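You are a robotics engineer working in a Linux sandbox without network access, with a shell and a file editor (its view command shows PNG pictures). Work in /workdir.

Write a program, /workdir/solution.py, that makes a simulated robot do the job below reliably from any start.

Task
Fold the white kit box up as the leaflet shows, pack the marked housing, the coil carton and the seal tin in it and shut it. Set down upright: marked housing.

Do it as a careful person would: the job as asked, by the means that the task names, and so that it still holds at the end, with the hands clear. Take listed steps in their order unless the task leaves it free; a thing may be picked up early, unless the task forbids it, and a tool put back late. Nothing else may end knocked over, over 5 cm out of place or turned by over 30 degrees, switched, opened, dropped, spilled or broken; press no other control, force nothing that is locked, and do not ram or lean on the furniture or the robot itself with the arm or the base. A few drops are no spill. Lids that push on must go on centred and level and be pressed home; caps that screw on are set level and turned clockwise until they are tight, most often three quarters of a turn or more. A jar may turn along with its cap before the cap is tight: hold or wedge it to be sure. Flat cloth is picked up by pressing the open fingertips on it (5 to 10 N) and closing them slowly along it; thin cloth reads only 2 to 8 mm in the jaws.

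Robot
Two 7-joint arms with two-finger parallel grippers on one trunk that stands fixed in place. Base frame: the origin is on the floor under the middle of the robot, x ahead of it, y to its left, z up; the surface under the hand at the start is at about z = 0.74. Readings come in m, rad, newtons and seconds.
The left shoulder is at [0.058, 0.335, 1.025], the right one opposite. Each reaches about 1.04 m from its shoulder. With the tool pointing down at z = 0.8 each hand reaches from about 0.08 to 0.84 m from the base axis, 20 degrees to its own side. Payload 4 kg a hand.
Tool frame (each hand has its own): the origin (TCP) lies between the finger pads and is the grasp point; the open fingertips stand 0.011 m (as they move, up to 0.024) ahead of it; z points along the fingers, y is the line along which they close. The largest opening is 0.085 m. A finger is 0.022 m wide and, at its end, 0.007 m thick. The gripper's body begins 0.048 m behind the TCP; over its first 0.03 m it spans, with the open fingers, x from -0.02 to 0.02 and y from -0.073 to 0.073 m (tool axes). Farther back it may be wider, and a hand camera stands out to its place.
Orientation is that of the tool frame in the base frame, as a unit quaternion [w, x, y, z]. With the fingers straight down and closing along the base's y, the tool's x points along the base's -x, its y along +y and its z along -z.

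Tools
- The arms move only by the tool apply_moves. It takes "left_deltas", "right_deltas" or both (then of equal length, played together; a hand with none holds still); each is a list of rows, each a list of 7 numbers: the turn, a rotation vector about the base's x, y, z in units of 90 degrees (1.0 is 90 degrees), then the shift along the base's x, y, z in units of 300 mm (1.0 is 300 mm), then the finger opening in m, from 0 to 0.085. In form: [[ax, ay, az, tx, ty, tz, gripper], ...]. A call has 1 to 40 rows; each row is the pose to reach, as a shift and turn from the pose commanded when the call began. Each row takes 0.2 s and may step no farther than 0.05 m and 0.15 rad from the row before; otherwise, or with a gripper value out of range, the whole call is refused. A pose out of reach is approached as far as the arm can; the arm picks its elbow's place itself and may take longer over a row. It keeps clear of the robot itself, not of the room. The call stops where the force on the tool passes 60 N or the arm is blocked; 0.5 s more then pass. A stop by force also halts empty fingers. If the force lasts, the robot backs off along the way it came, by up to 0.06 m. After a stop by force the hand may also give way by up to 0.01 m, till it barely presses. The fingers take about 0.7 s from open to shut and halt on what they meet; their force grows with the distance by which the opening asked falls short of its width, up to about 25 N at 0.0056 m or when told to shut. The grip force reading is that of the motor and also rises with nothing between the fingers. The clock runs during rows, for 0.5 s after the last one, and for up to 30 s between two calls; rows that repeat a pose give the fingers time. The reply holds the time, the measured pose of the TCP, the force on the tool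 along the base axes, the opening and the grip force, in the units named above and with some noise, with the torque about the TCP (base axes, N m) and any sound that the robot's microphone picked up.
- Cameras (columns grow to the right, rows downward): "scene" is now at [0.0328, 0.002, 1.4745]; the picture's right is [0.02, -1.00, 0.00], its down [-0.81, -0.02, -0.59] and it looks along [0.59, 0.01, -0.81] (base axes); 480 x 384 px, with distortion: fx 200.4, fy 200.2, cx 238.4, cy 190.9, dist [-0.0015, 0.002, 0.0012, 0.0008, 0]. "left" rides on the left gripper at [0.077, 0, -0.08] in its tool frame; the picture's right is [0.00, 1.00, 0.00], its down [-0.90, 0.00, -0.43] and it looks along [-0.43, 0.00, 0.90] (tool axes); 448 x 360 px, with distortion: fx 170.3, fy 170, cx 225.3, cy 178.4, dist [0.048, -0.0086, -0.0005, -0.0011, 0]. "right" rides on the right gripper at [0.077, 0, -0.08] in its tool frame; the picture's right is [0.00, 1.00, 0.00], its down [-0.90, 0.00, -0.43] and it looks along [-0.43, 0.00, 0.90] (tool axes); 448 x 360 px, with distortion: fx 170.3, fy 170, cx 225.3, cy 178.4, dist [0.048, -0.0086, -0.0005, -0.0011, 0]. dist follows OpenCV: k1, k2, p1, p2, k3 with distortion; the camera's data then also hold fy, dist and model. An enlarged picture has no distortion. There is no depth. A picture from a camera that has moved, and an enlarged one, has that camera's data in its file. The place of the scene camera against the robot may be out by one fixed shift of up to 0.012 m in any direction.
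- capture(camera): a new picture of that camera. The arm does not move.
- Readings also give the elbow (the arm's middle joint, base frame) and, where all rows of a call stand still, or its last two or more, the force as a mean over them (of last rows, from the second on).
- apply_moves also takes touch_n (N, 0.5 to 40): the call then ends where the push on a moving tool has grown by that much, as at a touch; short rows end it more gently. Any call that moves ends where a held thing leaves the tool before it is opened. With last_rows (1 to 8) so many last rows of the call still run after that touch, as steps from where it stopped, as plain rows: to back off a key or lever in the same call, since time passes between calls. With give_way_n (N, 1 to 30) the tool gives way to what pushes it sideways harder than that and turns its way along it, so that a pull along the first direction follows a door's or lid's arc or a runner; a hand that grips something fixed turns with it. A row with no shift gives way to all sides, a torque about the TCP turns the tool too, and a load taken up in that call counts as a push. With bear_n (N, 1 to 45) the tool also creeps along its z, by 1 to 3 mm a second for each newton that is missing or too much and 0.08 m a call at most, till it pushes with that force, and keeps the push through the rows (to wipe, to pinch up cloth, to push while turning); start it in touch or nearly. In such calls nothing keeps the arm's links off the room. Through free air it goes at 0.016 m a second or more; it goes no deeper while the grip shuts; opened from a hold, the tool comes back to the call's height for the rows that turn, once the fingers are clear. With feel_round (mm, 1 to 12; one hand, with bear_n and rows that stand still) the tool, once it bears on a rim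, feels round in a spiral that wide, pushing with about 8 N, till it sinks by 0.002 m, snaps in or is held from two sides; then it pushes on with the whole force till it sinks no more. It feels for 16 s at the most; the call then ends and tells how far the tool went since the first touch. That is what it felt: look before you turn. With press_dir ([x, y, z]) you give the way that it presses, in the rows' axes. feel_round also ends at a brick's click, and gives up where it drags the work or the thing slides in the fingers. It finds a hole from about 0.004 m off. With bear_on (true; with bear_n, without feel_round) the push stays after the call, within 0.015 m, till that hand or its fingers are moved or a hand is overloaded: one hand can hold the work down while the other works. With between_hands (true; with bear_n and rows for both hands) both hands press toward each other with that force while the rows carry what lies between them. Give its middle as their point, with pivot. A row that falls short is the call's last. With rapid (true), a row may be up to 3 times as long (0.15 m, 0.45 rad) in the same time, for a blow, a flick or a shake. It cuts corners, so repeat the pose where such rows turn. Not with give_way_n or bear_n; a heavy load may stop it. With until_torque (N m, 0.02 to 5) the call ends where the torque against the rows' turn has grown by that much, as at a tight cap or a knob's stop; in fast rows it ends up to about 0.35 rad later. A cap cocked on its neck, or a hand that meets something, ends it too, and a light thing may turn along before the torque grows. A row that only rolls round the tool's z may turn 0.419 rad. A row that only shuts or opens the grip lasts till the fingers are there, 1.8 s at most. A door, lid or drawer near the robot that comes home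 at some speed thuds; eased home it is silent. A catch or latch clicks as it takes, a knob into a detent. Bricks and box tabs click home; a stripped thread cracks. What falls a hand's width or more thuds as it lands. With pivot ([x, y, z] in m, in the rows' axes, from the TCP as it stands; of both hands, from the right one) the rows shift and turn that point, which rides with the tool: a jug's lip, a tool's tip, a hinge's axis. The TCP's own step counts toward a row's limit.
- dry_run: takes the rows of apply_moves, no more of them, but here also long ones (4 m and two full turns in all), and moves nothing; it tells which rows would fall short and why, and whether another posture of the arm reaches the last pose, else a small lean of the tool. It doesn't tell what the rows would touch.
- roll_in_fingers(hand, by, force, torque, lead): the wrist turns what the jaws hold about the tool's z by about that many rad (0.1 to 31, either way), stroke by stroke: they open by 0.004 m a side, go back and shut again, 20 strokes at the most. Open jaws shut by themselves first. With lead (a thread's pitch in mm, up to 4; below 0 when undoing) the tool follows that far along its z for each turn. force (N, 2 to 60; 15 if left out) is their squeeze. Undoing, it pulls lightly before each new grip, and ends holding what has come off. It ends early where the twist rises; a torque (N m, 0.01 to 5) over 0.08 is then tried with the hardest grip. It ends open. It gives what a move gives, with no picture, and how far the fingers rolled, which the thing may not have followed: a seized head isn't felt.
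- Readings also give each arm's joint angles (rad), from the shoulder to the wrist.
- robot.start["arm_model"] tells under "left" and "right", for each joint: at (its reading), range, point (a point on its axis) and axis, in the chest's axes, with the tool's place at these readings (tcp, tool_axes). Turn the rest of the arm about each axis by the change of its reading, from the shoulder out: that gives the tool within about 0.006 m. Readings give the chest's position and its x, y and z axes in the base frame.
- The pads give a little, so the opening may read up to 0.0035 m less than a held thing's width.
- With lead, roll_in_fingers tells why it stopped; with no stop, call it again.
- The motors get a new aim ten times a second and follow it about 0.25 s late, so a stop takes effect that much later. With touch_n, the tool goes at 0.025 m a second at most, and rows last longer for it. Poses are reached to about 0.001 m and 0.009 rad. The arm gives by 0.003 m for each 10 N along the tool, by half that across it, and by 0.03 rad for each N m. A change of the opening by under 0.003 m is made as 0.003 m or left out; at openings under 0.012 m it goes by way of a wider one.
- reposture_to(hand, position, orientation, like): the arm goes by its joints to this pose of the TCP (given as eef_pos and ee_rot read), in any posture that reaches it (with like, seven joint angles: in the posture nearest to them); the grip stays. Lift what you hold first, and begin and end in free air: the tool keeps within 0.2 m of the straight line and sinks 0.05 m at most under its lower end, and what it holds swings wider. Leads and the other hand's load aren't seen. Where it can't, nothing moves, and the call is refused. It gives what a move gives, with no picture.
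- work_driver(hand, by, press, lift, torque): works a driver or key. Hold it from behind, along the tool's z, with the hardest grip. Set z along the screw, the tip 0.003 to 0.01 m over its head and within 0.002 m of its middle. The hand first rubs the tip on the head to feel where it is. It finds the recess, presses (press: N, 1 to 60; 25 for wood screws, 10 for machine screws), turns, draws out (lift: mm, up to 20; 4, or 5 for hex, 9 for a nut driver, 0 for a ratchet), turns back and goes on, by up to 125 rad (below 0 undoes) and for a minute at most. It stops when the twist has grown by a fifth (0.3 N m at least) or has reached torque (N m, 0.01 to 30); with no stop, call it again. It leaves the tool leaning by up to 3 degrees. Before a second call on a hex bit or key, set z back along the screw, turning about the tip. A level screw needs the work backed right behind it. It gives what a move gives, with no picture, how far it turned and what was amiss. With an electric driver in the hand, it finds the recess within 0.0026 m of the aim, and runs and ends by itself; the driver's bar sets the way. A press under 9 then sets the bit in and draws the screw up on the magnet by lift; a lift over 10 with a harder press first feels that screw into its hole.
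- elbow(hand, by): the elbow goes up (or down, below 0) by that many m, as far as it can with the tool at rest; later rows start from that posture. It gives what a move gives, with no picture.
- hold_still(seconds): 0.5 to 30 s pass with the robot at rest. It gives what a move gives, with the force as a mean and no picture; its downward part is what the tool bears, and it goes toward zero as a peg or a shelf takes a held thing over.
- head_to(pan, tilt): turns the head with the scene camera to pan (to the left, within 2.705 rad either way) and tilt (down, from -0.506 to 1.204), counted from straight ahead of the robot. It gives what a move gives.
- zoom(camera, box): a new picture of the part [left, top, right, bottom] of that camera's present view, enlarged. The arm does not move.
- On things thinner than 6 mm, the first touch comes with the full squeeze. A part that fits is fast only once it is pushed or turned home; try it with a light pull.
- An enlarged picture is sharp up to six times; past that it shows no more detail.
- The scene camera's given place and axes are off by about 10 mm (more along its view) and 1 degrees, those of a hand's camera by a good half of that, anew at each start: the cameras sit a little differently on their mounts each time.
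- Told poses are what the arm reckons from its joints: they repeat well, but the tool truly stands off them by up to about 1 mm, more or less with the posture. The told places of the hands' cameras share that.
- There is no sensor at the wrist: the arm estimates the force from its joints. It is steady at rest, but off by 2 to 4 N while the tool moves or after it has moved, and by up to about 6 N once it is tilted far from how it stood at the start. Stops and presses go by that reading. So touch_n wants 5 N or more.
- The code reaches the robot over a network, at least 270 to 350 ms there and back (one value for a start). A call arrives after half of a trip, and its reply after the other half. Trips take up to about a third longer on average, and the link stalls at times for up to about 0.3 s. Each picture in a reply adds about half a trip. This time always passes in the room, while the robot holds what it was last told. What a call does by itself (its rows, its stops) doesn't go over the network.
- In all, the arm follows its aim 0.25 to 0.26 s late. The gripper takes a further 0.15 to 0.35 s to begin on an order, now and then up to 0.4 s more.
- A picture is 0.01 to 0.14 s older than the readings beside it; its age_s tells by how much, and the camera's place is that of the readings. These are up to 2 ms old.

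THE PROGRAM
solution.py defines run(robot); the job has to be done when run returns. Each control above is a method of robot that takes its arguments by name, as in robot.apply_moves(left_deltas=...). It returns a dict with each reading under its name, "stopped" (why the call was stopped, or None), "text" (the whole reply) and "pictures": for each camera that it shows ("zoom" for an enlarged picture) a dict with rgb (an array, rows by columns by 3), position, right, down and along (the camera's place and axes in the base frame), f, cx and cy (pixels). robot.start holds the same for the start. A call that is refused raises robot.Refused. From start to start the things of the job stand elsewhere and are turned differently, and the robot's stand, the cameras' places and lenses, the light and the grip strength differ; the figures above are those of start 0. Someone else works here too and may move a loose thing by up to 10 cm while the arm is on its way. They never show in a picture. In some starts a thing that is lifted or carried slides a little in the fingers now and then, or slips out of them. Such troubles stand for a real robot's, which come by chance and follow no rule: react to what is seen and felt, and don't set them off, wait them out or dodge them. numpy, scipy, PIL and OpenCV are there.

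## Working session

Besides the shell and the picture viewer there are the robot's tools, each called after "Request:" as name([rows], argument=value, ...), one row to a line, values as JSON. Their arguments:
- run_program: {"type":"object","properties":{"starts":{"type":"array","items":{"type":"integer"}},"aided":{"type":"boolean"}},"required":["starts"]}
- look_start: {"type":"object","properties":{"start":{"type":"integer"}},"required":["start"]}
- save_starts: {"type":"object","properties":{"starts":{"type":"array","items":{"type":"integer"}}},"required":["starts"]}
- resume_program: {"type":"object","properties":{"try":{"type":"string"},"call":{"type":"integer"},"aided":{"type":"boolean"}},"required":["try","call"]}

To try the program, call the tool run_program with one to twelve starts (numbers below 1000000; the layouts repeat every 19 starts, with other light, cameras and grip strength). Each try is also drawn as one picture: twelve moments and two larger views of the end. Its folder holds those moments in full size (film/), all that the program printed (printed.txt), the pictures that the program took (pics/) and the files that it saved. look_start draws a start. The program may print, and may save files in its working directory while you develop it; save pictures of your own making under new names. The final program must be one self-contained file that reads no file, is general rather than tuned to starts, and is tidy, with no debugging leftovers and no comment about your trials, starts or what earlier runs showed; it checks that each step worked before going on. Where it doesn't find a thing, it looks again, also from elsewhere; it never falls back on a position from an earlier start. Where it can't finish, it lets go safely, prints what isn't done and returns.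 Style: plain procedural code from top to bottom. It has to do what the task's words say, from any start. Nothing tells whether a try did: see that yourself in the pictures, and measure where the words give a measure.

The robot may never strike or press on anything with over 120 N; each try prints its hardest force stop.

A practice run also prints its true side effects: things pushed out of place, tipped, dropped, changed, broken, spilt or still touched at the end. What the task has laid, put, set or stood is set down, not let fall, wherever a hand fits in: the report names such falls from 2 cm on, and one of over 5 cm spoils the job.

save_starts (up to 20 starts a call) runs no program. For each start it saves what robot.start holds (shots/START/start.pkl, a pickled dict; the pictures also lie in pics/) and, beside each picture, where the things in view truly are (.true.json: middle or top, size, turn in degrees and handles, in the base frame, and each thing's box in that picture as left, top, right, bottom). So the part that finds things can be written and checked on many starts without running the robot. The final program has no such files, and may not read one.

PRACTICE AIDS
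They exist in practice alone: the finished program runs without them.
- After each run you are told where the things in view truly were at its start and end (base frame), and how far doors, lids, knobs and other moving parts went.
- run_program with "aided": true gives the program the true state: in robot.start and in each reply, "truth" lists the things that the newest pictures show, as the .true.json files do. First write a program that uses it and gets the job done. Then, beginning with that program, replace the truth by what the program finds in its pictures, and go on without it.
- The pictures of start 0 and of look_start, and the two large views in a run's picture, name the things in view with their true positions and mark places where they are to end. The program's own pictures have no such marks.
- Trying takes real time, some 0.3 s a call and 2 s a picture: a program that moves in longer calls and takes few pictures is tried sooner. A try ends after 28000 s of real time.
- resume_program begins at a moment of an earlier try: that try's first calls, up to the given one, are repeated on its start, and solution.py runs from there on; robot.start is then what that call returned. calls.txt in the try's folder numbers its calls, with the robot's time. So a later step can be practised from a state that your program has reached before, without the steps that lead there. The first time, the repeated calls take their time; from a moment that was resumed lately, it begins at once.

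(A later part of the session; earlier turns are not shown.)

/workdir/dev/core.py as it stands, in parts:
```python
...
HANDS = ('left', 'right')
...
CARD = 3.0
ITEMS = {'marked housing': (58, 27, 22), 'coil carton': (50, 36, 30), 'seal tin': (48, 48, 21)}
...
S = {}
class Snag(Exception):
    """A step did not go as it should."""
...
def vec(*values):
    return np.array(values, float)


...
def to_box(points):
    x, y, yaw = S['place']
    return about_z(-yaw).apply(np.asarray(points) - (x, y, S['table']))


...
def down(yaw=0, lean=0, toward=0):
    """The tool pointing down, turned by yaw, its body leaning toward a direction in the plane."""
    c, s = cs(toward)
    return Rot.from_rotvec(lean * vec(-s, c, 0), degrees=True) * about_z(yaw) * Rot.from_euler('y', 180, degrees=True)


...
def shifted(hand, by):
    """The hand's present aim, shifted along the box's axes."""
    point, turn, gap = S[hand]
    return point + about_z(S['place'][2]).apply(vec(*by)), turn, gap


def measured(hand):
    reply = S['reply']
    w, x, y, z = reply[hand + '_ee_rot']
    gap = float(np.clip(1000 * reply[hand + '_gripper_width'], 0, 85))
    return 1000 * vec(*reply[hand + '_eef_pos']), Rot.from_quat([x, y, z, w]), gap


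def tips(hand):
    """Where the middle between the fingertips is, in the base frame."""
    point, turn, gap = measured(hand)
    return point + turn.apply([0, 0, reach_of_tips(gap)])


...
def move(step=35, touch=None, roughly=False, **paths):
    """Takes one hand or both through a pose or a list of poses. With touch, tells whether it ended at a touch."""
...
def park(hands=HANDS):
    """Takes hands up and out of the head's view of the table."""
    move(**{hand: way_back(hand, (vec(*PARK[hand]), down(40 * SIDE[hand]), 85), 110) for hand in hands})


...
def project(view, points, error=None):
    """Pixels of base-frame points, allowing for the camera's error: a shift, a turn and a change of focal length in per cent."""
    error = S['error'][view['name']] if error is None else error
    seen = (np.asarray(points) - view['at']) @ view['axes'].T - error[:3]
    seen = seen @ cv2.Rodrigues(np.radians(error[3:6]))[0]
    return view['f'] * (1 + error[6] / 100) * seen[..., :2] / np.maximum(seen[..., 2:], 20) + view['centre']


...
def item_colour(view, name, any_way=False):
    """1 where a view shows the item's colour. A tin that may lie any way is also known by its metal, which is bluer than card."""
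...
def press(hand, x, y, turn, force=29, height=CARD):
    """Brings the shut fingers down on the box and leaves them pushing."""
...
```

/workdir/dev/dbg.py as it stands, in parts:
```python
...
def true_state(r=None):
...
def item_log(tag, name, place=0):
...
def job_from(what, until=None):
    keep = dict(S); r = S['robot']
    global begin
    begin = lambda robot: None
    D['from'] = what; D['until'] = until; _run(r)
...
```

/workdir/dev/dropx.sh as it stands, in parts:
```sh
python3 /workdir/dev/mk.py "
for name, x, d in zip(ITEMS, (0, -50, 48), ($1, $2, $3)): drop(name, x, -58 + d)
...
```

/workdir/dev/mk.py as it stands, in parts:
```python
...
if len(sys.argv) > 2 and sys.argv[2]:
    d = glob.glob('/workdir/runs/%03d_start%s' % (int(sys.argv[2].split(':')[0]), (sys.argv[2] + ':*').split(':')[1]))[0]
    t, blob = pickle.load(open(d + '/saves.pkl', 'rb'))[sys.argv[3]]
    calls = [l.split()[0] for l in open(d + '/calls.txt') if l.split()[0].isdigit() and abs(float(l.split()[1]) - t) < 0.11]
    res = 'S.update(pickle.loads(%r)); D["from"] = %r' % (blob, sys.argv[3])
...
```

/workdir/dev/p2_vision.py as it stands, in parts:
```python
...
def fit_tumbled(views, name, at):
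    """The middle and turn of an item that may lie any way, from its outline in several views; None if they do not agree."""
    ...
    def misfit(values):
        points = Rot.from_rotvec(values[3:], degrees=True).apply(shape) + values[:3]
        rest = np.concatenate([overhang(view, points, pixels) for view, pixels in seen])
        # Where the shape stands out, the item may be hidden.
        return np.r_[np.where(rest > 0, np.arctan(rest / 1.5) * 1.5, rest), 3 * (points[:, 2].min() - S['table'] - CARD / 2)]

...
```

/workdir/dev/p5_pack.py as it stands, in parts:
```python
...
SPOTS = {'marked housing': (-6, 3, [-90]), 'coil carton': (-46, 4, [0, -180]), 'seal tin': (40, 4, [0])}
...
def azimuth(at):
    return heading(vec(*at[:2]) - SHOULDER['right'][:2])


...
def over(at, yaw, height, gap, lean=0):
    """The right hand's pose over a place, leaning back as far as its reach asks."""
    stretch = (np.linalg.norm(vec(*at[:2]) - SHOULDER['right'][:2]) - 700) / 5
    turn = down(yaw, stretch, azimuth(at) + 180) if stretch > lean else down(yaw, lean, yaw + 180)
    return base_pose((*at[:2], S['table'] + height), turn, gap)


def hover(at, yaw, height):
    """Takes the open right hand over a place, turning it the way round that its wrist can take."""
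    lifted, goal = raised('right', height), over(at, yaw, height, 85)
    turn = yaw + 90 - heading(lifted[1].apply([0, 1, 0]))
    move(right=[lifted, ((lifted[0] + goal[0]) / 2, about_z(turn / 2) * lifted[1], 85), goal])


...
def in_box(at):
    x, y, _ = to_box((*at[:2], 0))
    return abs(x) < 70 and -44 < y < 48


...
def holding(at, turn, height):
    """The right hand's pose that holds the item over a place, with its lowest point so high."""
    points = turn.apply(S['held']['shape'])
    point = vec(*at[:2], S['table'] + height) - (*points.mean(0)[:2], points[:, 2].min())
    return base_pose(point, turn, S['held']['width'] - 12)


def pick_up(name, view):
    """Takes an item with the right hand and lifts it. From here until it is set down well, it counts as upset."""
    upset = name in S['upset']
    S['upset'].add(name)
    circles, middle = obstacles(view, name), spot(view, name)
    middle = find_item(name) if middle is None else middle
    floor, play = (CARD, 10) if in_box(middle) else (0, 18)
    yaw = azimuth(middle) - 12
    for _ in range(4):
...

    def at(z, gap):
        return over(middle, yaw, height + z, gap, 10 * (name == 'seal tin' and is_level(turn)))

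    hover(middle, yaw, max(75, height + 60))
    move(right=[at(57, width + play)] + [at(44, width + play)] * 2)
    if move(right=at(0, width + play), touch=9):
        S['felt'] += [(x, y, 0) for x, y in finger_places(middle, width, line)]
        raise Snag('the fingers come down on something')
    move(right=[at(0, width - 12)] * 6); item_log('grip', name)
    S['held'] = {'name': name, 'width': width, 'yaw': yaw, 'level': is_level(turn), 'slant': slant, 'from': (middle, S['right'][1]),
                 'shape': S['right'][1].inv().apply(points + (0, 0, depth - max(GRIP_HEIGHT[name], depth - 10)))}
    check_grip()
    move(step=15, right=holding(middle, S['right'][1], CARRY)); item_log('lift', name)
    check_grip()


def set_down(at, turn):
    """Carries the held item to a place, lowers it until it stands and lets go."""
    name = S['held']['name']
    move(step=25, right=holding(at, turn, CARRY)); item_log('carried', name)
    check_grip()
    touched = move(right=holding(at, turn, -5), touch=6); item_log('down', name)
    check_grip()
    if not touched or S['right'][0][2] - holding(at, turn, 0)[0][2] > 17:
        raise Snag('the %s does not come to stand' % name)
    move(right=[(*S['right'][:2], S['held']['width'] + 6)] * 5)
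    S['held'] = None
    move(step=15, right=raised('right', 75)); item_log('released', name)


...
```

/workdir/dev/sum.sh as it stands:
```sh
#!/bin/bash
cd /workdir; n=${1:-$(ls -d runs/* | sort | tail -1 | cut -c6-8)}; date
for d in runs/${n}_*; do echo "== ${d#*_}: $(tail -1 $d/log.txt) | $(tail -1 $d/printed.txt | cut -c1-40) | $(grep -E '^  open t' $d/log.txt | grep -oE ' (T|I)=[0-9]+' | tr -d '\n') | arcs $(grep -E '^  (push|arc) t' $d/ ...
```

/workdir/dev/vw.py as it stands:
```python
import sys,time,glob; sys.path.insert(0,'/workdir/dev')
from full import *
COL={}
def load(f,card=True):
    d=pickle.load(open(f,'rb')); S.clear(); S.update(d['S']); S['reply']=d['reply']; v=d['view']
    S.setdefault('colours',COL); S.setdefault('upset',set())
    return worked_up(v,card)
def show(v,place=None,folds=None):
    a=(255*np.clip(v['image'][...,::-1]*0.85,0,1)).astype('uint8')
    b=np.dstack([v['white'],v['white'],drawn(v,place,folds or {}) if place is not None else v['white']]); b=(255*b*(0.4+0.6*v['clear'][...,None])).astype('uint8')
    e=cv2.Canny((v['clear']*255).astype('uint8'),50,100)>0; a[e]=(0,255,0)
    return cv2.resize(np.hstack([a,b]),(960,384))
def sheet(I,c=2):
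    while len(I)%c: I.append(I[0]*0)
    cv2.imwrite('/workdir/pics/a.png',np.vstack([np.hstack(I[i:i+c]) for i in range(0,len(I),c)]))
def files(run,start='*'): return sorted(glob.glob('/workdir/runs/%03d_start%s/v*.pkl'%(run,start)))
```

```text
truly, parts that move: white kit box right side turns from 90 (shut) to 0 (open) degrees: 0 at the start, 0 to 136.6 on the way, 89.5 at the end; white kit box right back ear turns from 90 (shut) to 0 (open) degrees: 0 at the start, -4.6 to 155.6 on the way, 89.4 at the end; white kit box back wall turns from 90 (shut) to 0 (open) degrees: -0 at the start, -0.3 to 0.9 on the way, 0 at the end; white kit box right front ear turns from 90 (shut) to 0 (open) degrees: -0 at the start, -4.6 to 155.5 on the way, 89.5 at the end; white kit box front wall turns from 90 (shut) to 0 (open) degrees: -0 at the start, -0 to 91.4 on the way, 89.3 at the end; white kit box wall top turns from 90 (shut) to 0 (open) degrees: -0 at the start, -0 to 93.8 on the way, 91.6 at the end; white kit box right lid wing turns from 90 (shut) to 0 (open) degrees: 0 at the start, 0 to 159.3 on the way, 94 at the end; white kit box inner wall turns from 90 (shut) to 0 (open) degrees: 0 at the start, 0 to 122.1 on the way, 87.5 at the end
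Could not pack the coil carton: the fingers come down on something.
Could not pack the coil carton: the fingers come down on something.
Could not pack the coil carton: the fingers come down on something.
Could not pack the coil carton: the fingers come down on something.
Could not pack the coil carton: the fingers come down on something.
Could not pack the coil carton: the fingers come down on something.
Could not pack the coil carton: the fingers come down on something.
Could not pack the coil carton: the fingers come down on something.
Not done: pack the coil carton, pack the seal tin, shut the lid.

start 70: the program ran to its end; ended at 831 s after 381 calls; force stops 0; side effects: coil carton was let fall 4 cm into its place; picture: runs/055_start70/film.png
truly, at the start (base frame, m): white kit box middle [0.398, 0.152, 0.741], turned 21.0 degrees; marked housing middle [0.637, -0.066, 0.756], turned 129.0 degrees; white kit box inside top [0.397, 0.153, 0.743], turned 21.0 degrees; coil carton middle [0.49, -0.106, 0.755], turned -169.0 degrees; seal tin middle [0.405, -0.111, 0.75], turned 32.0 degrees; white kit box right side middle [0.494, 0.188, 0.741], turned to 0.0 degrees (shut 90.0, open 0.0); white kit box right front ear middle [0.524, 0.108, 0.741], turned to -0.0 degrees (shut 90.0, open 0.0); white kit box right back ear middle [0.465, 0.265, 0.741], turned to 0.0 degrees (shut 90.0, open 0.0); white kit box front wall middle [0.427, 0.074, 0.741], turned to -0.0 degrees (shut 90.0, open 0.0); white kit box back wall middle [0.369, 0.23, 0.741], turned to -0.0 degrees (shut 90.0, open 0.0); white kit box wall top middle [0.436, 0.051, 0.741], turned to -0.0 degrees (shut 90.0, open 0.0); white kit box right lid wing middle [0.427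, 0.338, 0.741], turned to 0.0 degrees (shut 90.0, open 0.0); white kit box inner wall middle [0.444, 0.028, 0.741], turned to 0.0 degrees (shut 90.0, open 0.0); leaflet middle [0.773, 0.239, 0.873], turned -87.0 degrees; white kit box lid middle [0.341, 0.303, 0.741], turned to -0.0 degrees (shut 90.0, open 0.0); white kit box left side middle [0.301, 0.116, 0.741], turned to 0.0 degrees (shut 90.0, open 0.0)
truly, at the end (base frame, m): white kit box middle [0.468, 0.169, 0.741], turned 0.0 degrees; marked housing middle [0.463, 0.174, 0.759], turned 91.0 degrees; white kit box inside top [0.468, 0.171, 0.743], turned 0.0 degrees; coil carton middle [0.414, 0.15, 0.761], turned -112.0 degrees; seal tin middle [0.405, -0.111, 0.75], turned 32.0 degrees; white kit box lid flap middle [0.467, 0.396, 0.756], turned to 54.6 degrees (shut 90.0, open 0.0); red plug middle [0.341, -0.355, 0.747], turned -90.0 degrees; red plug middle [0.341, -0.415, 0.747], turned -90.0 degrees; red air hose middle [0.46, -0.385, 0.743]; white kit box left lid wing middle [0.391, 0.333, 0.758], turned to 92.9 degrees (shut 90.0, open 0.0); yellow plug middle [0.341, -0.475, 0.747], turned -90.0 degrees; white kit box lid middle [0.467, 0.33, 0.742], turned to 0.3 degrees (shut 90.0, open 0.0); white kit box right lid wing middle [0.543, 0.333, 0.757], turned to 95.5 degrees (shut 90.0, open 0.0); white kit box left back ear middle [0.411, 0.228, 0.762], turned to 87.9 degrees (shut 90.0, open 0.0); white kit box back wall middle [0.468, 0.252, 0.741], turned to 0.0 degrees (shut 90.0, open 0.0); white kit box right back ear middle [0.525, 0.228, 0.763], turned to 88.0 degrees (shut 90.0, open 0.0)
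truly, parts that move: white kit box right side turns from 90 (shut) to 0 (open) degrees: 0 at the start, 0 to 136.2 on the way, 89.5 at the end; white kit box right front ear turns from 90 (shut) to 0 (open) degrees: -0 at the start, -3.7 to 156.3 on the way, 89.5 at the end; white kit box right back ear turns from 90 (shut) to 0 (open) degrees: 0 at the start, -3.7 to 154.3 on the way, 88 at the end; white kit box front wall turns from 90 (shut) to 0 (open) degrees: -0 at the start, -0 to 91.3 on the way, 89.3 at the end; white kit box back wall turns from 90 (shut) to 0 (open) degrees: -0 at the start, -0.4 to 1.1 on the way, 0 at the end; white kit box wall top turns from 90 (shut) to 0 (open) degrees: -0 at the start, -0 to 94.7 on the way, 92.6 at the end; white kit box right lid wing turns from 90 (shut) to 0 (open) degrees: 0 at the start, 0 to 161.9 on the way, 95.5 at the end; white kit box inner wall turns from 90 (shut) to 0 (open) degrees: 0 at the start, 0 to 123.4 on the way, 86.4 at the end
Could not pack the coil carton: the fingers come down on something.
Could not pack the coil carton: the fingers come down on something.
Could not pack the coil carton: the fingers come down on something.
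Could not pack the coil carton: the fingers come down on something.
Could not pack the coil carton: the fingers come down on something.
Could not pack the coil carton: the fingers come down on something.
Could not pack the coil carton: the fingers come down on something.
Could not pack the coil carton: the fingers come down on something.
Not done: pack the coil carton, pack the seal tin, shut the lid.

start 71: the program ran to its end; ended at 746 s after 326 calls; force stops 0; side effects: none; picture: runs/055_start71/film.png
truly, at the start (base frame, m): white kit box middle [0.363, 0.138, 0.741], turned -11.0 degrees; marked housing middle [0.266, -0.067, 0.756], turned -124.0 degrees; white kit box inside top [0.364, 0.14, 0.743], turned -11.0 degrees; coil carton middle [0.356, -0.143, 0.755], turned -89.0 degrees; seal tin middle [0.5, -0.079, 0.75], turned -103.0 degrees; white kit box right lid wing middle [0.486, 0.281, 0.741], turned to 0.0 degrees (shut 90.0, open 0.0); white kit box right back ear middle [0.48, 0.199, 0.741], turned to 0.0 degrees (shut 90.0, open 0.0); white kit box lid middle [0.395, 0.296, 0.741], turned to -0.0 degrees (shut 90.0, open 0.0); white kit box back wall middle [0.379, 0.22, 0.741], turned to -0.0 degrees (shut 90.0, open 0.0); white kit box lid flap middle [0.409, 0.368, 0.741], turned to 0.0 degrees (shut 90.0, open 0.0); white kit box right side middle [0.464, 0.118, 0.741], turned to 0.0 degrees (shut 90.0, open 0.0); white kit box left lid wing middle [0.304, 0.317, 0.741], turned to 0.0 degrees (shut 90.0, open 0.0); leaflet middle [0.711, 0.122, 0.873], turned -98.0 degrees; white kit box left back ear middle [0.278, 0.239, 0.741], turned to 0.0 degrees (shut 90.0, open 0.0); white kit box left side middle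 [0.262, 0.158, 0.741], turned to 0.0 degrees (shut 90.0, open 0.0); white kit box right front ear middle [0.448, 0.034, 0.741], turned to -0.0 degrees (shut 90.0, open 0.0)
truly, at the end (base frame, m): white kit box middle [0.43, 0.141, 0.741], turned -4.0 degrees; marked housing middle [0.425, 0.148, 0.759], turned -93.0 degrees; white kit box inside top [0.43, 0.143, 0.743], turned -4.0 degrees; coil carton middle [0.386, 0.15, 0.758], turned -93.0 degrees; seal tin middle [0.471, 0.145, 0.753], turned -128.0 degrees; red air hose middle [0.41, -0.435, 0.743]; red plug middle [0.291, -0.405, 0.747], turned -90.0 degrees; red plug middle [0.291, -0.465, 0.747], turned -90.0 degrees; yellow plug middle [0.291, -0.525, 0.747], turned -90.0 degrees; white kit box left back ear middle [0.376, 0.203, 0.763], turned to 89.3 degrees (shut 90.0, open 0.0); white kit box back wall middle [0.434, 0.204, 0.763], turned to 87.0 degrees (shut 90.0, open 0.0); white kit box right back ear middle [0.491, 0.196, 0.763], turned to 89.3 degrees (shut 90.0, open 0.0); white kit box lid middle [0.43, 0.148, 0.785], turned to 92.8 degrees (shut 90.0, open 0.0); white kit box left lid wing middle [0.354, 0.15, 0.769], turned to 93.0 degrees (shut 90.0, open 0.0); white kit box left side middle [0.348, 0.146, 0.763], turned to 89.3 degrees (shut 90.0, open 0.0); white kit box right lid wing middle [0.506, 0.141, 0.769], turned to 95.1 degrees (shut 90.0, open 0.0)
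truly, parts that move: white kit box right lid wing turns from 90 (shut) to 0 (open) degrees: 0 at the start, 0 to 162.5 on the way, 95.1 at the end; white kit box right back ear turns from 90 (shut) to 0 (open) degrees: 0 at the start, -4.5 to 155.2 on the way, 89.3 at the end; white kit box lid turns from 90 (shut) to 0 (open) degrees: -0 at the start, -0.1 to 92.8 on the way, 92.8 at the end; white kit box back wall turns from 90 (shut) to 0 (open) degrees: -0 at the start, -0.7 to 90.6 on the way, 87 at the end; white kit box lid flap turns from 90 (shut) to 0 (open) degrees: 0 at the start, 0 to 103.6 on the way, 86.6 at the end; white kit box right side turns from 90 (shut) to 0 (open) degrees: 0 at the start, 0 to 136.6 on the way, 89.3 at the end; white kit box left lid wing turns from 90 (shut) to 0 (open) degrees: 0 at the start, 0 to 158.2 on the way, 93 at the end; white kit box left back ear turns from 90 (shut) to 0 (open) degrees: 0 at the start, -5.5 to 152.1 on the way, 89.3 at the end
Could not pack the coil carton: the coil carton is not in the fingers.
Could not pack the seal tin: the seal tin is not in the fingers.
The box is folded, packed and shut.

start 72: the program ran to its end; ended at 892 s after 417 calls; force stops 0; side effects: coil carton was let fall 4 cm into its place; picture: runs/055_start72/film.png
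truly, at the start (base frame, m): white kit box middle [0.504, 0.144, 0.741], turned -15.0 degrees; marked housing middle [0.576, -0.134, 0.756], turned 166.0 degrees; white kit box inside top [0.504, 0.146, 0.743], turned -15.0 degrees; coil carton middle [0.414, -0.126, 0.755], turned -100.0 degrees; seal tin middle [0.707, -0.069, 0.75], turned 133.0 degrees; white kit box back wall middle [0.525, 0.224, 0.741], turned to -0.0 degrees (shut 90.0, open 0.0); white kit box left back ear middle [0.426, 0.25, 0.741], turned to 0.0 degrees (shut 90.0, open 0.0); white kit box lid middle [0.545, 0.3, 0.741], turned to -0.0 degrees (shut 90.0, open 0.0); white kit box left lid wing middle [0.456, 0.326, 0.741], turned to 0.0 degrees (shut 90.0, open 0.0); white kit box left side middle [0.404, 0.17, 0.741], turned to 0.0 degrees (shut 90.0, open 0.0); white kit box lid flap middle [0.564, 0.371, 0.741], turned to 0.0 degrees (shut 90.0, open 0.0); white kit box right back ear middle [0.624, 0.197, 0.741], turned to 0.0 degrees (shut 90.0, open 0.0); white kit box right lid wing middle [0.636, 0.278, 0.741], turned to 0.0 degrees (shut 90.0, open 0.0); white kit box right side middle [0.604, 0.117, 0.741], turned to 0.0 degrees (shut 90.0, open 0.0); white kit box front wall middle [0.483, 0.063, 0.741], turned to -0.0 degrees (shut 90.0, open 0.0); white kit box left front ear middle [0.382, 0.088, 0.741], turned to -0.0 degrees (shut 90.0, open 0.0)
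truly, at the end (base frame, m): white kit box middle [0.507, 0.148, 0.741], turned -3.0 degrees; marked housing middle [0.503, 0.154, 0.759], turned 87.0 degrees; white kit box inside top [0.507, 0.15, 0.743], turned -3.0 degrees; coil carton middle [0.452, 0.131, 0.761], turned -116.0 degrees; seal tin middle [0.707, -0.069, 0.75], turned 133.0 degrees; red plug middle [0.441, -0.405, 0.747], turned -90.0 degrees; red plug middle [0.441, -0.465, 0.747], turned -90.0 degrees; white kit box left lid wing middle [0.441, 0.316, 0.757], turned to 93.6 degrees (shut 90.0, open 0.0); white kit box lid flap middle [0.52, 0.376, 0.755], turned to 52.6 degrees (shut 90.0, open 0.0); yellow plug middle [0.441, -0.525, 0.747], turned -90.0 degrees; red air hose middle [0.56, -0.435, 0.743]; white kit box lid middle [0.516, 0.309, 0.742], turned to -0.0 degrees (shut 90.0, open 0.0); white kit box right lid wing middle [0.592, 0.307, 0.757], turned to 95.5 degrees (shut 90.0, open 0.0); white kit box left back ear middle [0.453, 0.211, 0.763], turned to 87.4 degrees (shut 90.0, open 0.0); white kit box back wall middle [0.512, 0.231, 0.742], turned to 0.0 degrees (shut 90.0, open 0.0); white kit box right back ear middle [0.567, 0.204, 0.763], turned to 88.0 degrees (shut 90.0, open 0.0)
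truly, parts that move: white kit box back wall turns from 90 (shut) to 0 (open) degrees: -0 at the start, -0.4 to 1 on the way, 0 at the end; white kit box left back ear turns from 90 (shut) to 0 (open) degrees: 0 at the start, -5.3 to 153.2 on the way, 87.4 at the end; white kit box lid turns from 90 (shut) to 0 (open) degrees: -0 at the start, -0.1 to 0.2 on the way, -0 at the end; white kit box left lid wing turns from 90 (shut) to 0 (open) degrees: 0 at the start, 0 to 158.7 on the way, 93.6 at the end; white kit box left side turns from 90 (shut) to 0 (open) degrees: 0 at the start, 0 to 136.9 on the way, 90.3 at the end; white kit box lid flap turns from 90 (shut) to 0 (open) degrees: 0 at the start, 0 to 94.8 on the way, 52.6 at the end; white kit box right back ear turns from 90 (shut) to 0 (open) degrees: 0 at the start, -3.7 to 154.2 on the way, 88 at the end; white kit box right lid wing turns from 90 (shut) to 0 (open) degrees: 0 at the start, 0 to 161.6 on the way, 95.5 at the end
Could not pack the coil carton: the fingers come down on something.
Could not pack the coil carton: the fingers come down on something.
Could not pack the coil carton: the fingers come down on something.
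Could not pack the coil carton: the fingers come down on something.
Could not pack the coil carton: the fingers come down on something.
Could not pack the coil carton: the fingers come down on something.
Could not pack the coil carton: the fingers come down on something.
Could not pack the coil carton: the fingers come down on something.
Not done: pack the coil carton, pack the seal tin, shut the lid.

start 73: the program ran to its end; ended at 928 s after 417 calls; force stops 0; side effects: none; picture: runs/055_start73/film.png
truly, at the start (base frame, m): white kit box middle [0.393, 0.183, 0.741], turned 24.0 degrees; marked housing middle [0.458, -0.136, 0.756], turned -149.0 degrees; white kit box inside top [0.393, 0.184, 0.743], turned 24.0 degrees; coil carton middle [0.315, -0.153, 0.755], turned -74.0 degrees; seal tin middle [0.46, -0.035, 0.75], turned -164.0 degrees; white kit box right side middle [0.488, 0.224, 0.741], turned to 0.0 degrees (shut 90.0, open 0.0); white kit box right back ear middle [0.454, 0.3, 0.741], turned to 0.0 degrees (shut 90.0, open 0.0); white kit box right front ear middle [0.522, 0.146, 0.741], turned to -0.0 degrees (shut 90.0, open 0.0); white kit box right lid wing middle [0.412, 0.37, 0.741], turned to 0.0 degrees (shut 90.0, open 0.0); white kit box back wall middle [0.36, 0.259, 0.741], turned to -0.0 degrees (shut 90.0, open 0.0); white kit box front wall middle [0.427, 0.106, 0.741], turned to -0.0 degrees (shut 90.0, open 0.0); white kit box wall top middle [0.437, 0.084, 0.741], turned to -0.0 degrees (shut 90.0, open 0.0); white kit box inner wall middle [0.447, 0.061, 0.741], turned to 0.0 degrees (shut 90.0, open 0.0); white kit box lid middle [0.328, 0.33, 0.741], turned to -0.0 degrees (shut 90.0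, open 0.0); leaflet middle [0.765, 0.042, 0.873], turned -101.0 degrees; white kit box left side middle [0.299, 0.141, 0.741], turned to 0.0 degrees (shut 90.0, open 0.0)
truly, at the end (base frame, m): white kit box middle [0.408, 0.18, 0.741], turned -2.0 degrees; marked housing middle [0.402, 0.184, 0.759], turned -92.0 degrees; white kit box inside top [0.408, 0.182, 0.743], turned -2.0 degrees; seal tin middle [0.449, 0.185, 0.753], turned -163.0 degrees; red plug middle [0.341, -0.405, 0.747], turned -90.0 degrees; red air hose middle [0.46, -0.435, 0.743]; red plug middle [0.341, -0.465, 0.747], turned -90.0 degrees; yellow plug middle [0.341, -0.525, 0.747], turned -90.0 degrees; white kit box back wall middle [0.41, 0.243, 0.763], turned to 87.0 degrees (shut 90.0, open 0.0); white kit box left back ear middle [0.352, 0.24, 0.763], turned to 89.3 degrees (shut 90.0, open 0.0); white kit box right back ear middle [0.467, 0.237, 0.763], turned to 89.3 degrees (shut 90.0, open 0.0); white kit box lid middle [0.408, 0.187, 0.785], turned to 92.7 degrees (shut 90.0, open 0.0); white kit box left lid wing middle [0.332, 0.187, 0.769], turned to 93.2 degrees (shut 90.0, open 0.0); white kit box right lid wing middle [0.484, 0.182, 0.769], turned to 93.0 degrees (shut 90.0, open 0.0); white kit box left side middle [0.326, 0.182, 0.763], turned to 89.6 degrees (shut 90.0, open 0.0); white kit box right side middle [0.49, 0.178, 0.763], turned to 89.6 degrees (shut 90.0, open 0.0)
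truly, parts that move: white kit box right side turns from 90 (shut) to 0 (open) degrees: 0 at the start, 0 to 137.3 on the way, 89.6 at the end; white kit box right back ear turns from 90 (shut) to 0 (open) degrees: 0 at the start, -6 to 153.5 on the way, 89.3 at the end; white kit box right front ear turns from 90 (shut) to 0 (open) degrees: -0 at the start, -6 to 154 on the way, 89.5 at the end; white kit box right lid wing turns from 90 (shut) to 0 (open) degrees: 0 at the start, 0 to 159 on the way, 93 at the end; white kit box back wall turns from 90 (shut) to 0 (open) degrees: -0 at the start, -0.6 to 90.6 on the way, 87 at the end; white kit box front wall turns from 90 (shut) to 0 (open) degrees: -0 at the start, -0 to 91.4 on the way, 89.3 at the end; white kit box wall top turns from 90 (shut) to 0 (open) degrees: -0 at the start, -0 to 95.2 on the way, 92.2 at the end; white kit box inner wall turns from 90 (shut) to 0 (open) degrees: 0 at the start, 0 to 122.8 on the way, 86.8 at the end
Could not pack the marked housing: the marked housing is not in the fingers.
The box is folded, packed and shut.
```

```bash
cd /workdir; sh dev/sum.sh
```

```text
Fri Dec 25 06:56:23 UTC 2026
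== start64: end t898 cpu 35 | The box is folded, packed and shut. |  T=95 I=85 | arcs Ls=36 Rs=44 Lw=36 Rw=46 Fl=43  |  B=87 Lid=93
      1   clearing marked housing [340.  -4.] 55.0
      1 SNAG pack the marked housing the marked housing is not in the fingers
      1   clearing coil carton [300.  -8.] -25.0
      1   clearing coil carton [424. -48.] 55.0
      1 SNAG pack the seal tin the fingers come down on something
== start65: end t941 cpu 36 | The box is folded, packed and shut. |  T=95 I=86 | arcs Ls=36 Rs=44 Lw=38 Rw=46 Fl=49  |  B=87 Lid=93
      1   clearing marked housing [288. -80.] 55.0
      1   clearing coil carton [276. -76.] 55.0
== start66: end t752 cpu 28 | The box is folded, packed and shut. |  T=94 I=86 | arcs Ls=36 Rs=45 Lw=36 Rw=44 Fl=46  |  B=87 Lid=94
      1 SNAG pack the seal tin the seal tin is not in the fingers
== start67: end t906 cpu 41 | Not done: pack the marked housing, pack  |  T=93 I=87 | arcs Ls=36 Rs=46 Lw=39 Rw=46 Fl=46  | 
      1   clearing marked housing [524. -72.] -6.371769755104334
      1 SNAG pack the marked housing the marked housing does not come to stand
      1   clearing marked housing [528. -56.] -5.407461142697061
      1 SNAG pack the marked housing the marked housing does not come to stand
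      1   clearing marked housing [528. -56.] -4.627868628525472
      1 SNAG pack the marked housing the marked housing does not come to stand
      1   clearing marked housing [528. -60.] -7.207002405080188
      1 SNAG pack the marked housing the marked housing does not come to stand
      1   clearing marked housing [528. -60.] -7.615820632013774
      1 SNAG pack the marked housing the marked housing does not come to stand
      1   clearing marked housing [528. -60.] -7.743552784836081
      1 SNAG pack the marked housing the marked housing does not come to stand
      1   clearing marked housing [528. -60.] -7.594334124262643
      1 SNAG pack the marked housing the marked housing does not come to stand
      1   clearing marked housing [528. -60.] -7.341601399124993
      1 SNAG pack the marked housing the marked housing does not come to stand
== start68: end t914 cpu 35 | The box is folded, packed and shut. |  T=91 I=89 | arcs Ls=37 Rs=46 Lw=38 Rw=46 Fl=44  |  B=87 Lid=94
      1   clearing marked housing [620. -80.] 51.56627799173166
      1   clearing coil carton [ 408. -116.] 55.0
== start69: end t789 cpu 35 | Not done: pack the coil carton, pack the |  T=92 I=89 | arcs Ls=35 Rs=46 Lw=38 Rw=46 Fl=45  | 
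      8 SNAG pack the coil carton the fingers come down on something
== start70: end t831 cpu 38 | Not done: pack the coil carton, pack the |  T=94 I=86 | arcs Ls=35 Rs=43 Lw=38 Rw=50 Fl=46  | 
      1   clearing marked housing [620. -24.] 49.69744730702341
      8 SNAG pack the coil carton the fingers come down on something
== start71: end t745 cpu 27 | The box is folded, packed and shut. |  T=91 I=90 | arcs Ls=37 Rs=45 Lw=37 Rw=48 Fl=48  |  B=87 Lid=93
      1 SNAG pack the coil carton the coil carton is not in the fingers
      1 SNAG pack the seal tin the seal tin is not in the fingers
== start72: end t892 cpu 40 | Not done: pack the coil carton, pack the |  T=93 I=87 | arcs Ls=35 Rs=46 Lw=33 Rw=45 Fl=44  | 
      1   clearing marked housing [600. -84.] 55.0
      1   clearing marked housing [ 544. -140.] 55.0
      1   clearing marked housing [632. -92.] 55.0
      8 SNAG pack the coil carton the fingers come down on something
== start73: end t928 cpu 37 | The box is folded, packed and shut. |  T=95 I=86 | arcs Ls=36 Rs=45 Lw=36 Rw=46 Fl=48  |  B=87 Lid=93
      1 SNAG pack the marked housing the marked housing is not in the fingers
      1   clearing marked housing [ 412. -112.] 55.0
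      1   clearing coil carton [312. -84.] -9.034616592236978e-15
      1   clearing coil carton [ 420. -120.] 55.0
```

```bash
cd /workdir; for s in 67 69 70 72; do echo "=== $s"; sed -n '/^PACK THE MARKED/,$p' runs/055_start$s/log.txt | grep -E "dropped|tumbled|plan|SNAG|grip |lift |down |released|carried" | cut -c1-165 | tail -n +$([ $s = 67 ] && echo 1 || echo 1) | awk -v s=$s '{a[NR]=$0} END{ if(s==67){for(i=4;i<=16;i++)print a[i]} else {for(i=NR-25;i<=NR-14;i++)print a[i]} }'; done
```

```text
=== 67
  dropped at -7 -65 ousing t463 in tool [308.8 410.4 199.8] box [ -6.7 -63.9  62.1] yaw 91 tilt=2 g85.0 F0 fz0 tipz 250.5
  tumbled ousing t480 err [-3.  -0.4 -9.8  2.6] tilt 16 res 1.7 box [ -6.7 -63.9  62.1] yaw 91 tilt=2 g85.0 F0 fz0 tipz 90.2
  plan 60 yaw 1 slant -6 height 42
  grip ousing t493 in tool [-2.2 -0.   0.6] box [ -7.7 -63.9  62.1] yaw 91 tilt=1 g61.2 F33 fz1 tipz 45.3
  lift ousing t494 in tool [-2.6  0.1  1.1] box [ -7.7 -63.9  80.1] yaw 91 tilt=1 g60.9 F33 fz-2 tipz 63.7
  carried ousing t500 in tool [-2.3  1.3  1.3] box [ 100.9 -264.5   79.1] yaw 21 tilt=6 g60.9 F32 fz-1 tipz 62.7
  down ousing t503 in tool [-1.5  1.   0.6] box [  99.9 -264.6   22.1] yaw 21 tilt=6 g60.9 F33 fz-0 tipz 5.1
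SNAG pack the marked housing the marked housing does not come to stand
  carried ousing t507 in tool [-2.4  0.3  0.7] box [ -7.7 -63.9  80.1] yaw 91 tilt=1 g60.9 F33 fz-0 tipz 63.3
  down ousing t509 in tool [-2.8 -0.   0.6] box [ -6.7 -63.9  62.1] yaw 91 tilt=1 g60.9 F33 fz1 tipz 45.2
  tumbled ousing t536 err [-2.7 -0.2 -9.9  1.8] tilt 15 res 1.7 box [ -6.  -61.2  62.1] yaw 92 tilt=2 g85.0 F0 fz0 tipz 90.2
  plan 60 yaw 1 slant -5 height 42
  grip ousing t548 in tool [-3.5  0.2  0. ] box [ -6.  -61.2  62.1] yaw 92 tilt=1 g60.3 F33 fz0 tipz 44.5
=== 69
  lift carton t513 in tool [ 1.6  0.5 17.2] box [ -86.  -276.7   67. ] yaw 75 tilt=0 g50.0 F32 fz-1 tipz 64.4
  dropped at -51 -52 carton t525 in tool [312.8 393.9 235.4] box [-51.5 -30.4  28. ] yaw -114 tilt=90 g85.0 F0 fz0 tipz 249.9
  tumbled carton t541 err [  1.2   0.1  -1.4 -56.7] tilt 89 res 1.0 box [-51.5 -30.4  28. ] yaw -114 tilt=90 g85.0 F0 fz0 tipz 89.5
  plan 30 yaw -12 slant 0 height 19
SNAG pack the coil carton the fingers come down on something
  tumbled carton t576 err [  1.3   0.3  -1.8 -87.1] tilt 89 res 1.0 box [-51.6 -30.3  28. ] yaw -75 tilt=90 g85.0 F0 fz1 tipz 90.1
  plan 30 yaw -13 slant -0 height 19
SNAG pack the coil carton the fingers come down on something
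  tumbled carton t608 err [ 1.2  0.1 -2.  63.9] tilt 90 res 1.0 box [-51.6 -30.3  28. ] yaw -74 tilt=90 g85.0 F0 fz0 tipz 89.5
  plan 30 yaw -12 slant -0 height 18
SNAG pack the coil carton the fingers come down on something
  tumbled carton t641 err [ 1.3  0.1 -1.6 61.8] tilt 90 res 0.9 box [-51.6 -30.3  28. ] yaw -73 tilt=90 g84.8 F0 fz-0 tipz 88.7
=== 70
  lift carton t577 in tool [-0.4 -0.1 19. ] box [  19.2 -275.    65.8] yaw -168 tilt=0 g49.9 F42 fz-1 tipz 65.0
  dropped at -35 -33 carton t588 in tool [329.  415.8 240.1] box [-54.9 -20.4  20.8] yaw -112 tilt=90 g84.9 F0 fz0 tipz 250.2
  tumbled carton t604 err [-0.1 -0.8  0.4  2.7] tilt 89 res 1.1 box [-54.9 -20.4  20.8] yaw -112 tilt=90 g85.0 F0 fz0 tipz 89.8
  plan 30 yaw -109 slant -0 height 14
SNAG pack the coil carton the fingers come down on something
  tumbled carton t636 err [-0.4 -0.9 -0.1  1.3] tilt 89 res 1.0 box [-54.5 -20.3  20.8] yaw -112 tilt=90 g84.9 F0 fz0 tipz 89.4
  plan 30 yaw -111 slant 0 height 14
SNAG pack the coil carton the fingers come down on something
  tumbled carton t667 err [-0.4 -0.8  0.2  1.7] tilt 88 res 1.0 box [-54.6 -20.3  20.8] yaw -112 tilt=90 g85.0 F0 fz1 tipz 89.3
  plan 30 yaw -110 slant 0 height 14
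SNAG pack the coil carton the fingers come down on something
  tumbled carton t696 err [-0.7 -0.8  0.1  1.6] tilt 88 res 1.0 box [-54.5 -20.4  20.8] yaw -112 tilt=90 g85.0 F0 fz2 tipz 88.9
=== 72
  lift carton t638 in tool [ 0.8 -0.4 17.2] box [ -80.7 -280.9   66.7] yaw -97 tilt=0 g50.0 F34 fz-1 tipz 64.1
  dropped at -26 -34 carton t649 in tool [290.4 422.3 241.7] box [-55.4 -22.3  21.7] yaw -113 tilt=90 g85.0 F0 fz0 tipz 251.2
  tumbled carton t666 err [-0.8 -1.5 -0.9  1.1] tilt 89 res 0.9 box [-55.4 -22.3  21.7] yaw -113 tilt=90 g85.0 F0 fz0 tipz 90.0
  plan 30 yaw -115 slant -0 height 14
SNAG pack the coil carton the fingers come down on something
  tumbled carton t696 err [-0.8 -1.5 -1.   1.1] tilt 89 res 0.9 box [-54.7 -23.1  21.7] yaw -113 tilt=90 g85.0 F0 fz-1 tipz 89.7
  plan 30 yaw -115 slant -0 height 14
SNAG pack the coil carton the fingers come down on something
  tumbled carton t726 err [-1.  -1.5 -0.9  1. ] tilt 89 res 1.0 box [-54.7 -23.1  21.7] yaw -113 tilt=90 g85.0 F0 fz2 tipz 89.2
  plan 30 yaw -115 slant -0 height 14
SNAG pack the coil carton the fingers come down on something
  tumbled carton t757 err [-0.8 -1.5 -1.   1.2] tilt 89 res 0.9 box [-54.7 -23.1  21.7] yaw -113 tilt=90 g85.0 F0 fz1 tipz 89.9
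```

```bash
cd /workdir; cat > dev/w19.py <<'EOF'
import sys; sys.path.insert(0,'/workdir/dev')
from vw import *
I=[]
for a in sys.argv[1:]:
    r,s,*ns=a.split(':'); fs=files(int(r),s)
    hs=[]
    for f in fs:
        try: d=pickle.load(open(f,'rb'))
        except Exception: continue
        if d['view']['name']=='right': hs.append(d)
    for n in ns: I.append(cv2.resize(hs[int(n)]['view']['rgb'][...,::-1],(336,270)))
sheet(I,4)
EOF
python3 dev/w19.py 55:67:3:4:5:6 55:69:-8:-7:-6:-5 55:70:-8:-7:-6:-5 55:72:-8:-7:-6:-5
```

```text
(no output)
```

View /workdir/pics/a.png

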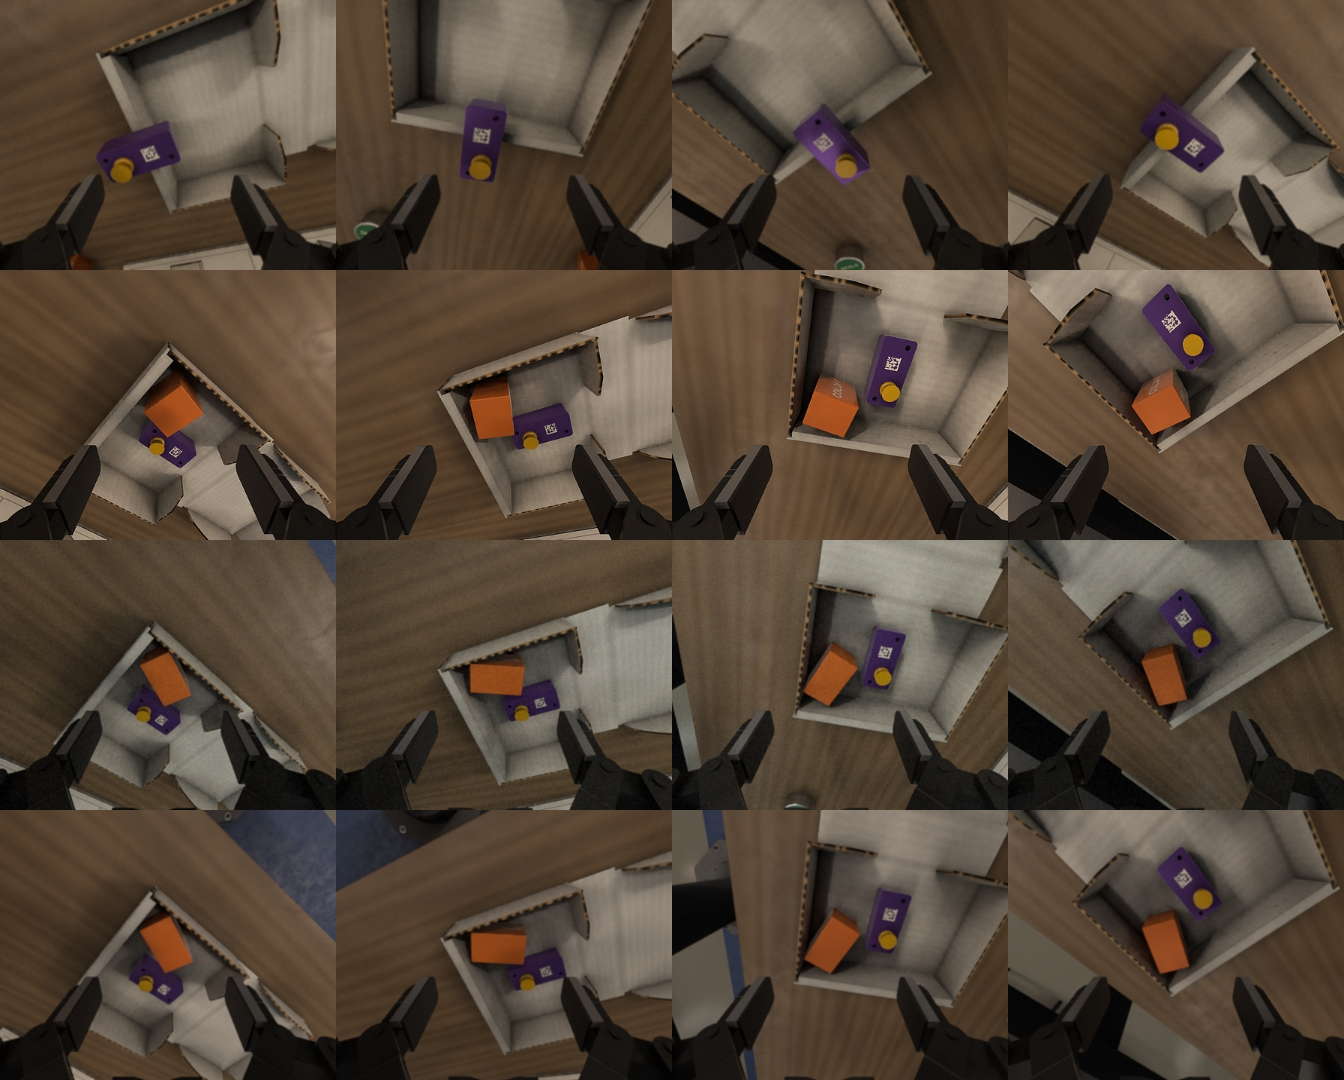

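```bash
cd /workdir; python3 - <<'EOF'
p='/workdir/dev/p5_pack.py'; s=open(p).read()
s=s.replace("    return abs(x) < 70 and -44 < y < 48\n","    return abs(x) < 80 and abs(y) < 57\n")
s=s.replace('''def pick_up(name, view):''','''def draw_out(name, at, top):
    """Draws an item out of a corner of the box, by the shut fingertips on its top, while the left hand holds the lid down."""
    yaw = azimuth(at) - 12
    park()
    press('left', 0, 158, down(0, 35, 90))
    hover(at, yaw, 90)
    move(right=[over(at, yaw, top + 12, 0)] * 5)
    move(right=over(at, yaw, top - 20, 0), touch=6); item_log('on top', name)
    x, y, _ = vec(*SPOTS[name][:2], 0) - to_box(at)
    move(step=5, right=[shifted('right', (0, 0, -3)), shifted('right', (x, y, -3))]); item_log('drawn', name)


def pick_up(name, view):''')
s=s.replace('''        raise Snag('the fingers come down on something')
''','''        if in_box(middle):
            draw_out(name, middle, middle[2] + depth - S['table'])
        raise Snag('the fingers come down on something')
''')
s=s.replace("holding(at, turn, -5), touch=6","holding(at, turn, -15), touch=6")
open(p,'w').write(s)
p='/workdir/dev/p2_vision.py'; s=open(p).read()
s=s.replace('''        # Where the shape stands out, the item may be hidden.
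        return np.r_[np.where(rest > 0, np.arctan(rest / 1.5) * 1.5, rest), 3 * (points[:, 2].min() - S['table'] - CARD / 2)]''',
'''        aloft = points[:, 2].min() - S['table'] - CARD / 2
        # Where the shape stands out, the item may be hidden; and it may lie on top of something.
        return np.r_[np.where(rest > 0, 1.5 * np.arctan(rest / 1.5), rest), 9 * np.arctan(aloft / 3)]''')
open(p,'w').write(s)
EOF
cat > dev/mkr.py <<'EOF'
#!/usr/bin/env python3
"""mkr.py run:start:time:step ...   resumes at arbitrary moments of the packing, with the step's checkpoint"""
import sys, glob, pickle, subprocess
table = {}
for a in sys.argv[1:]:
    r, s, t, step = a.split(':'); d = glob.glob('/workdir/runs/%03d_start%s' % (int(r), s))[0]
    saves = pickle.load(open(d + '/saves.pkl', 'rb')); step = [k for k in saves if step in k][0]
    t = float(t) if t else saves[step][0]
    rows = [l.split() for l in open(d + '/calls.txt') if l.split()[0].isdigit()]
    row = min(rows, key=lambda l: abs(float(l[1]) - t)); print(d.split('/')[-1], 'call', row[:3])
    table[float(row[1])] = (saves[step][1], step, abs(t - saves[step][0]) > 1)
subprocess.run(['python3', '/workdir/dev/mk.py', '''T = %r
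blob, step, upset = T[min(T, key=lambda t: abs(t - robot.start['t']))]
S.update(pickle.loads(blob))
if upset and step[:4] == 'pack': S['upset'].add(step[9:])
for h in HANDS: S[h] = measured(h)
job_from(step, UNTIL)'''.replace('UNTIL', repr(__import__('os').environ.get('UNTIL'))) % table])
EOF
cat > dev/w20.py <<'EOF'
import sys; sys.path.insert(0,'/workdir/dev')
from vw import *
import re
# refit all tumbled sightings of the given runs
E=[]
for d in sorted(sum((glob.glob('/workdir/runs/%03d_*'%int(r)) for r in sys.argv[1:]),[])):
    run=[]; last=None
    for f in sorted(glob.glob(d+'/v*.pkl')):
        try: dd=pickle.load(open(f,'rb'))
        except Exception: continue
        hand=dd['view']['name']=='right' and abs(dd['reply']['right_eef_pos'][2]-0.74-0.09-0.008)<0.006
        run=run+[f] if hand else []
        if len(run)==4:
            vs=[load(g,False) for g in run]; T=true_state()[2]; p=tips('right'); run=[]
            name=min((n for n in ITEMS if n in T),key=lambda n:np.linalg.norm(1000*vec(*T[n]['centre'])[:2]-p[:2])); t=T[name]; c=1000*vec(*t['centre'])
            if last is not None and np.linalg.norm(c-last)<4: continue
            last=c; o=fit_tumbled(vs,name,p[:2])
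            if o is None: print(d[-7:],f[-7:-4],name[-6:],'None %.2f'%np.abs(D['fit']).mean(),t['tilt']); continue
            m,q=o; up=q.apply([0,0,1]); m=m+5*up*(name[0]=='m'); tilt=np.degrees(np.arccos(up[2])); tt=t['tilt'] if name[0]=='m' else min(t['tilt'],180-t['tilt'])
            bad=np.linalg.norm(m-c)>3 or abs(tilt-tt)>6; E.append(bad)
            if bad: print(d[-7:],f[-7:-4],name[-6:],'err',m-c,'tilt %.0f/%s res %.2f'%(tilt,t['tilt'],np.abs(D['fit'][:-1]).mean()),'z',c[2]-740)
print(len(E),sum(E))
EOF
UNTIL='shut the lid' python3 dev/mkr.py 55:67:463:housing 55:69:525:carton 55:70:588:carton 55:72:649:carton; time python3 dev/w20.py 54 55
```

```text
055_start67 call ['195', '462.9', 's']
055_start69 call ['231', '525.1', 's']
055_start70 call ['254', '587.9', 's']
055_start72 call ['291', '649.0', 's']
start59 053 al tin err [7.3 2.  2. ] tilt 86/88 res 1.63 z 24.0
start65 055 ousing err [0.2 2.9 0.9] tilt 90/90 res 0.78 z 14.0
start68 055 ousing err [-0.7 -2.8 -2. ] tilt 60/51 res 1.31 z 36.0
start71 075 al tin err [-0.4 -2.6  4.6] tilt 38/0 res 1.24 z 10.0
47 4
real	0m34.843s
user	0m34.783s
sys	0m0.271s
```

```bash
cd /workdir; cat > dev/w21.py <<'EOF'
import sys; sys.path.insert(0,'/workdir/dev')
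from vw import *
I=[]
for a in sys.argv[1:]:
    r,s,n=a.split(':'); d=glob.glob('/workdir/runs/%03d_start%s'%(int(r),s))[0]
    vs=[load(d+'/v%03d.pkl'%k,False) for k in range(int(n)-3,int(n)+1)]; c=1000*vec(*true_state()[2]['seal tin']['centre'])
    for v in vs:
        a=(255*np.clip(v['image'][...,::-1]*.85,0,1)).astype('uint8').copy(); p=tuple(map(float,project(v,c)))
        b=a.copy(); m=item_colour(v,'seal tin',True)>0; b[m]=b[m]//2+np.uint8([127,0,127])
        I+=[cv2.getRectSubPix(x,(160,160),p) for x in (a,b)]
sheet(I,8)
EOF
python3 dev/w21.py 54:59:53 55:71:75 52:59:26 53:59:26; grep -E "tin" runs/055_start64/log.txt | grep -E "dropped|tumbled|plan" | cut -c1-150
```

```text
  dropped at 39 -47 al tin t731 in tool [336.2 515.4 247.7] box [39.4 -4.8 13.2] yaw 79 tilt=180 g85.0 F0 fz0 tipz 250.6
  tumbled al tin t748 err [  0.8  -0.4  -0.3 -62.3] tilt 3 res 0.9 box [39.4 -4.8 13.2] yaw 79 tilt=180 g85.0 F0 fz-0 tipz 89.0
  tumbled al tin t781 err [  1.   -0.4  -0.2 -67.6] tilt 3 res 0.9 box [39.5 -4.7 13.2] yaw 79 tilt=180 g85.0 F0 fz-0 tipz 90.0
```

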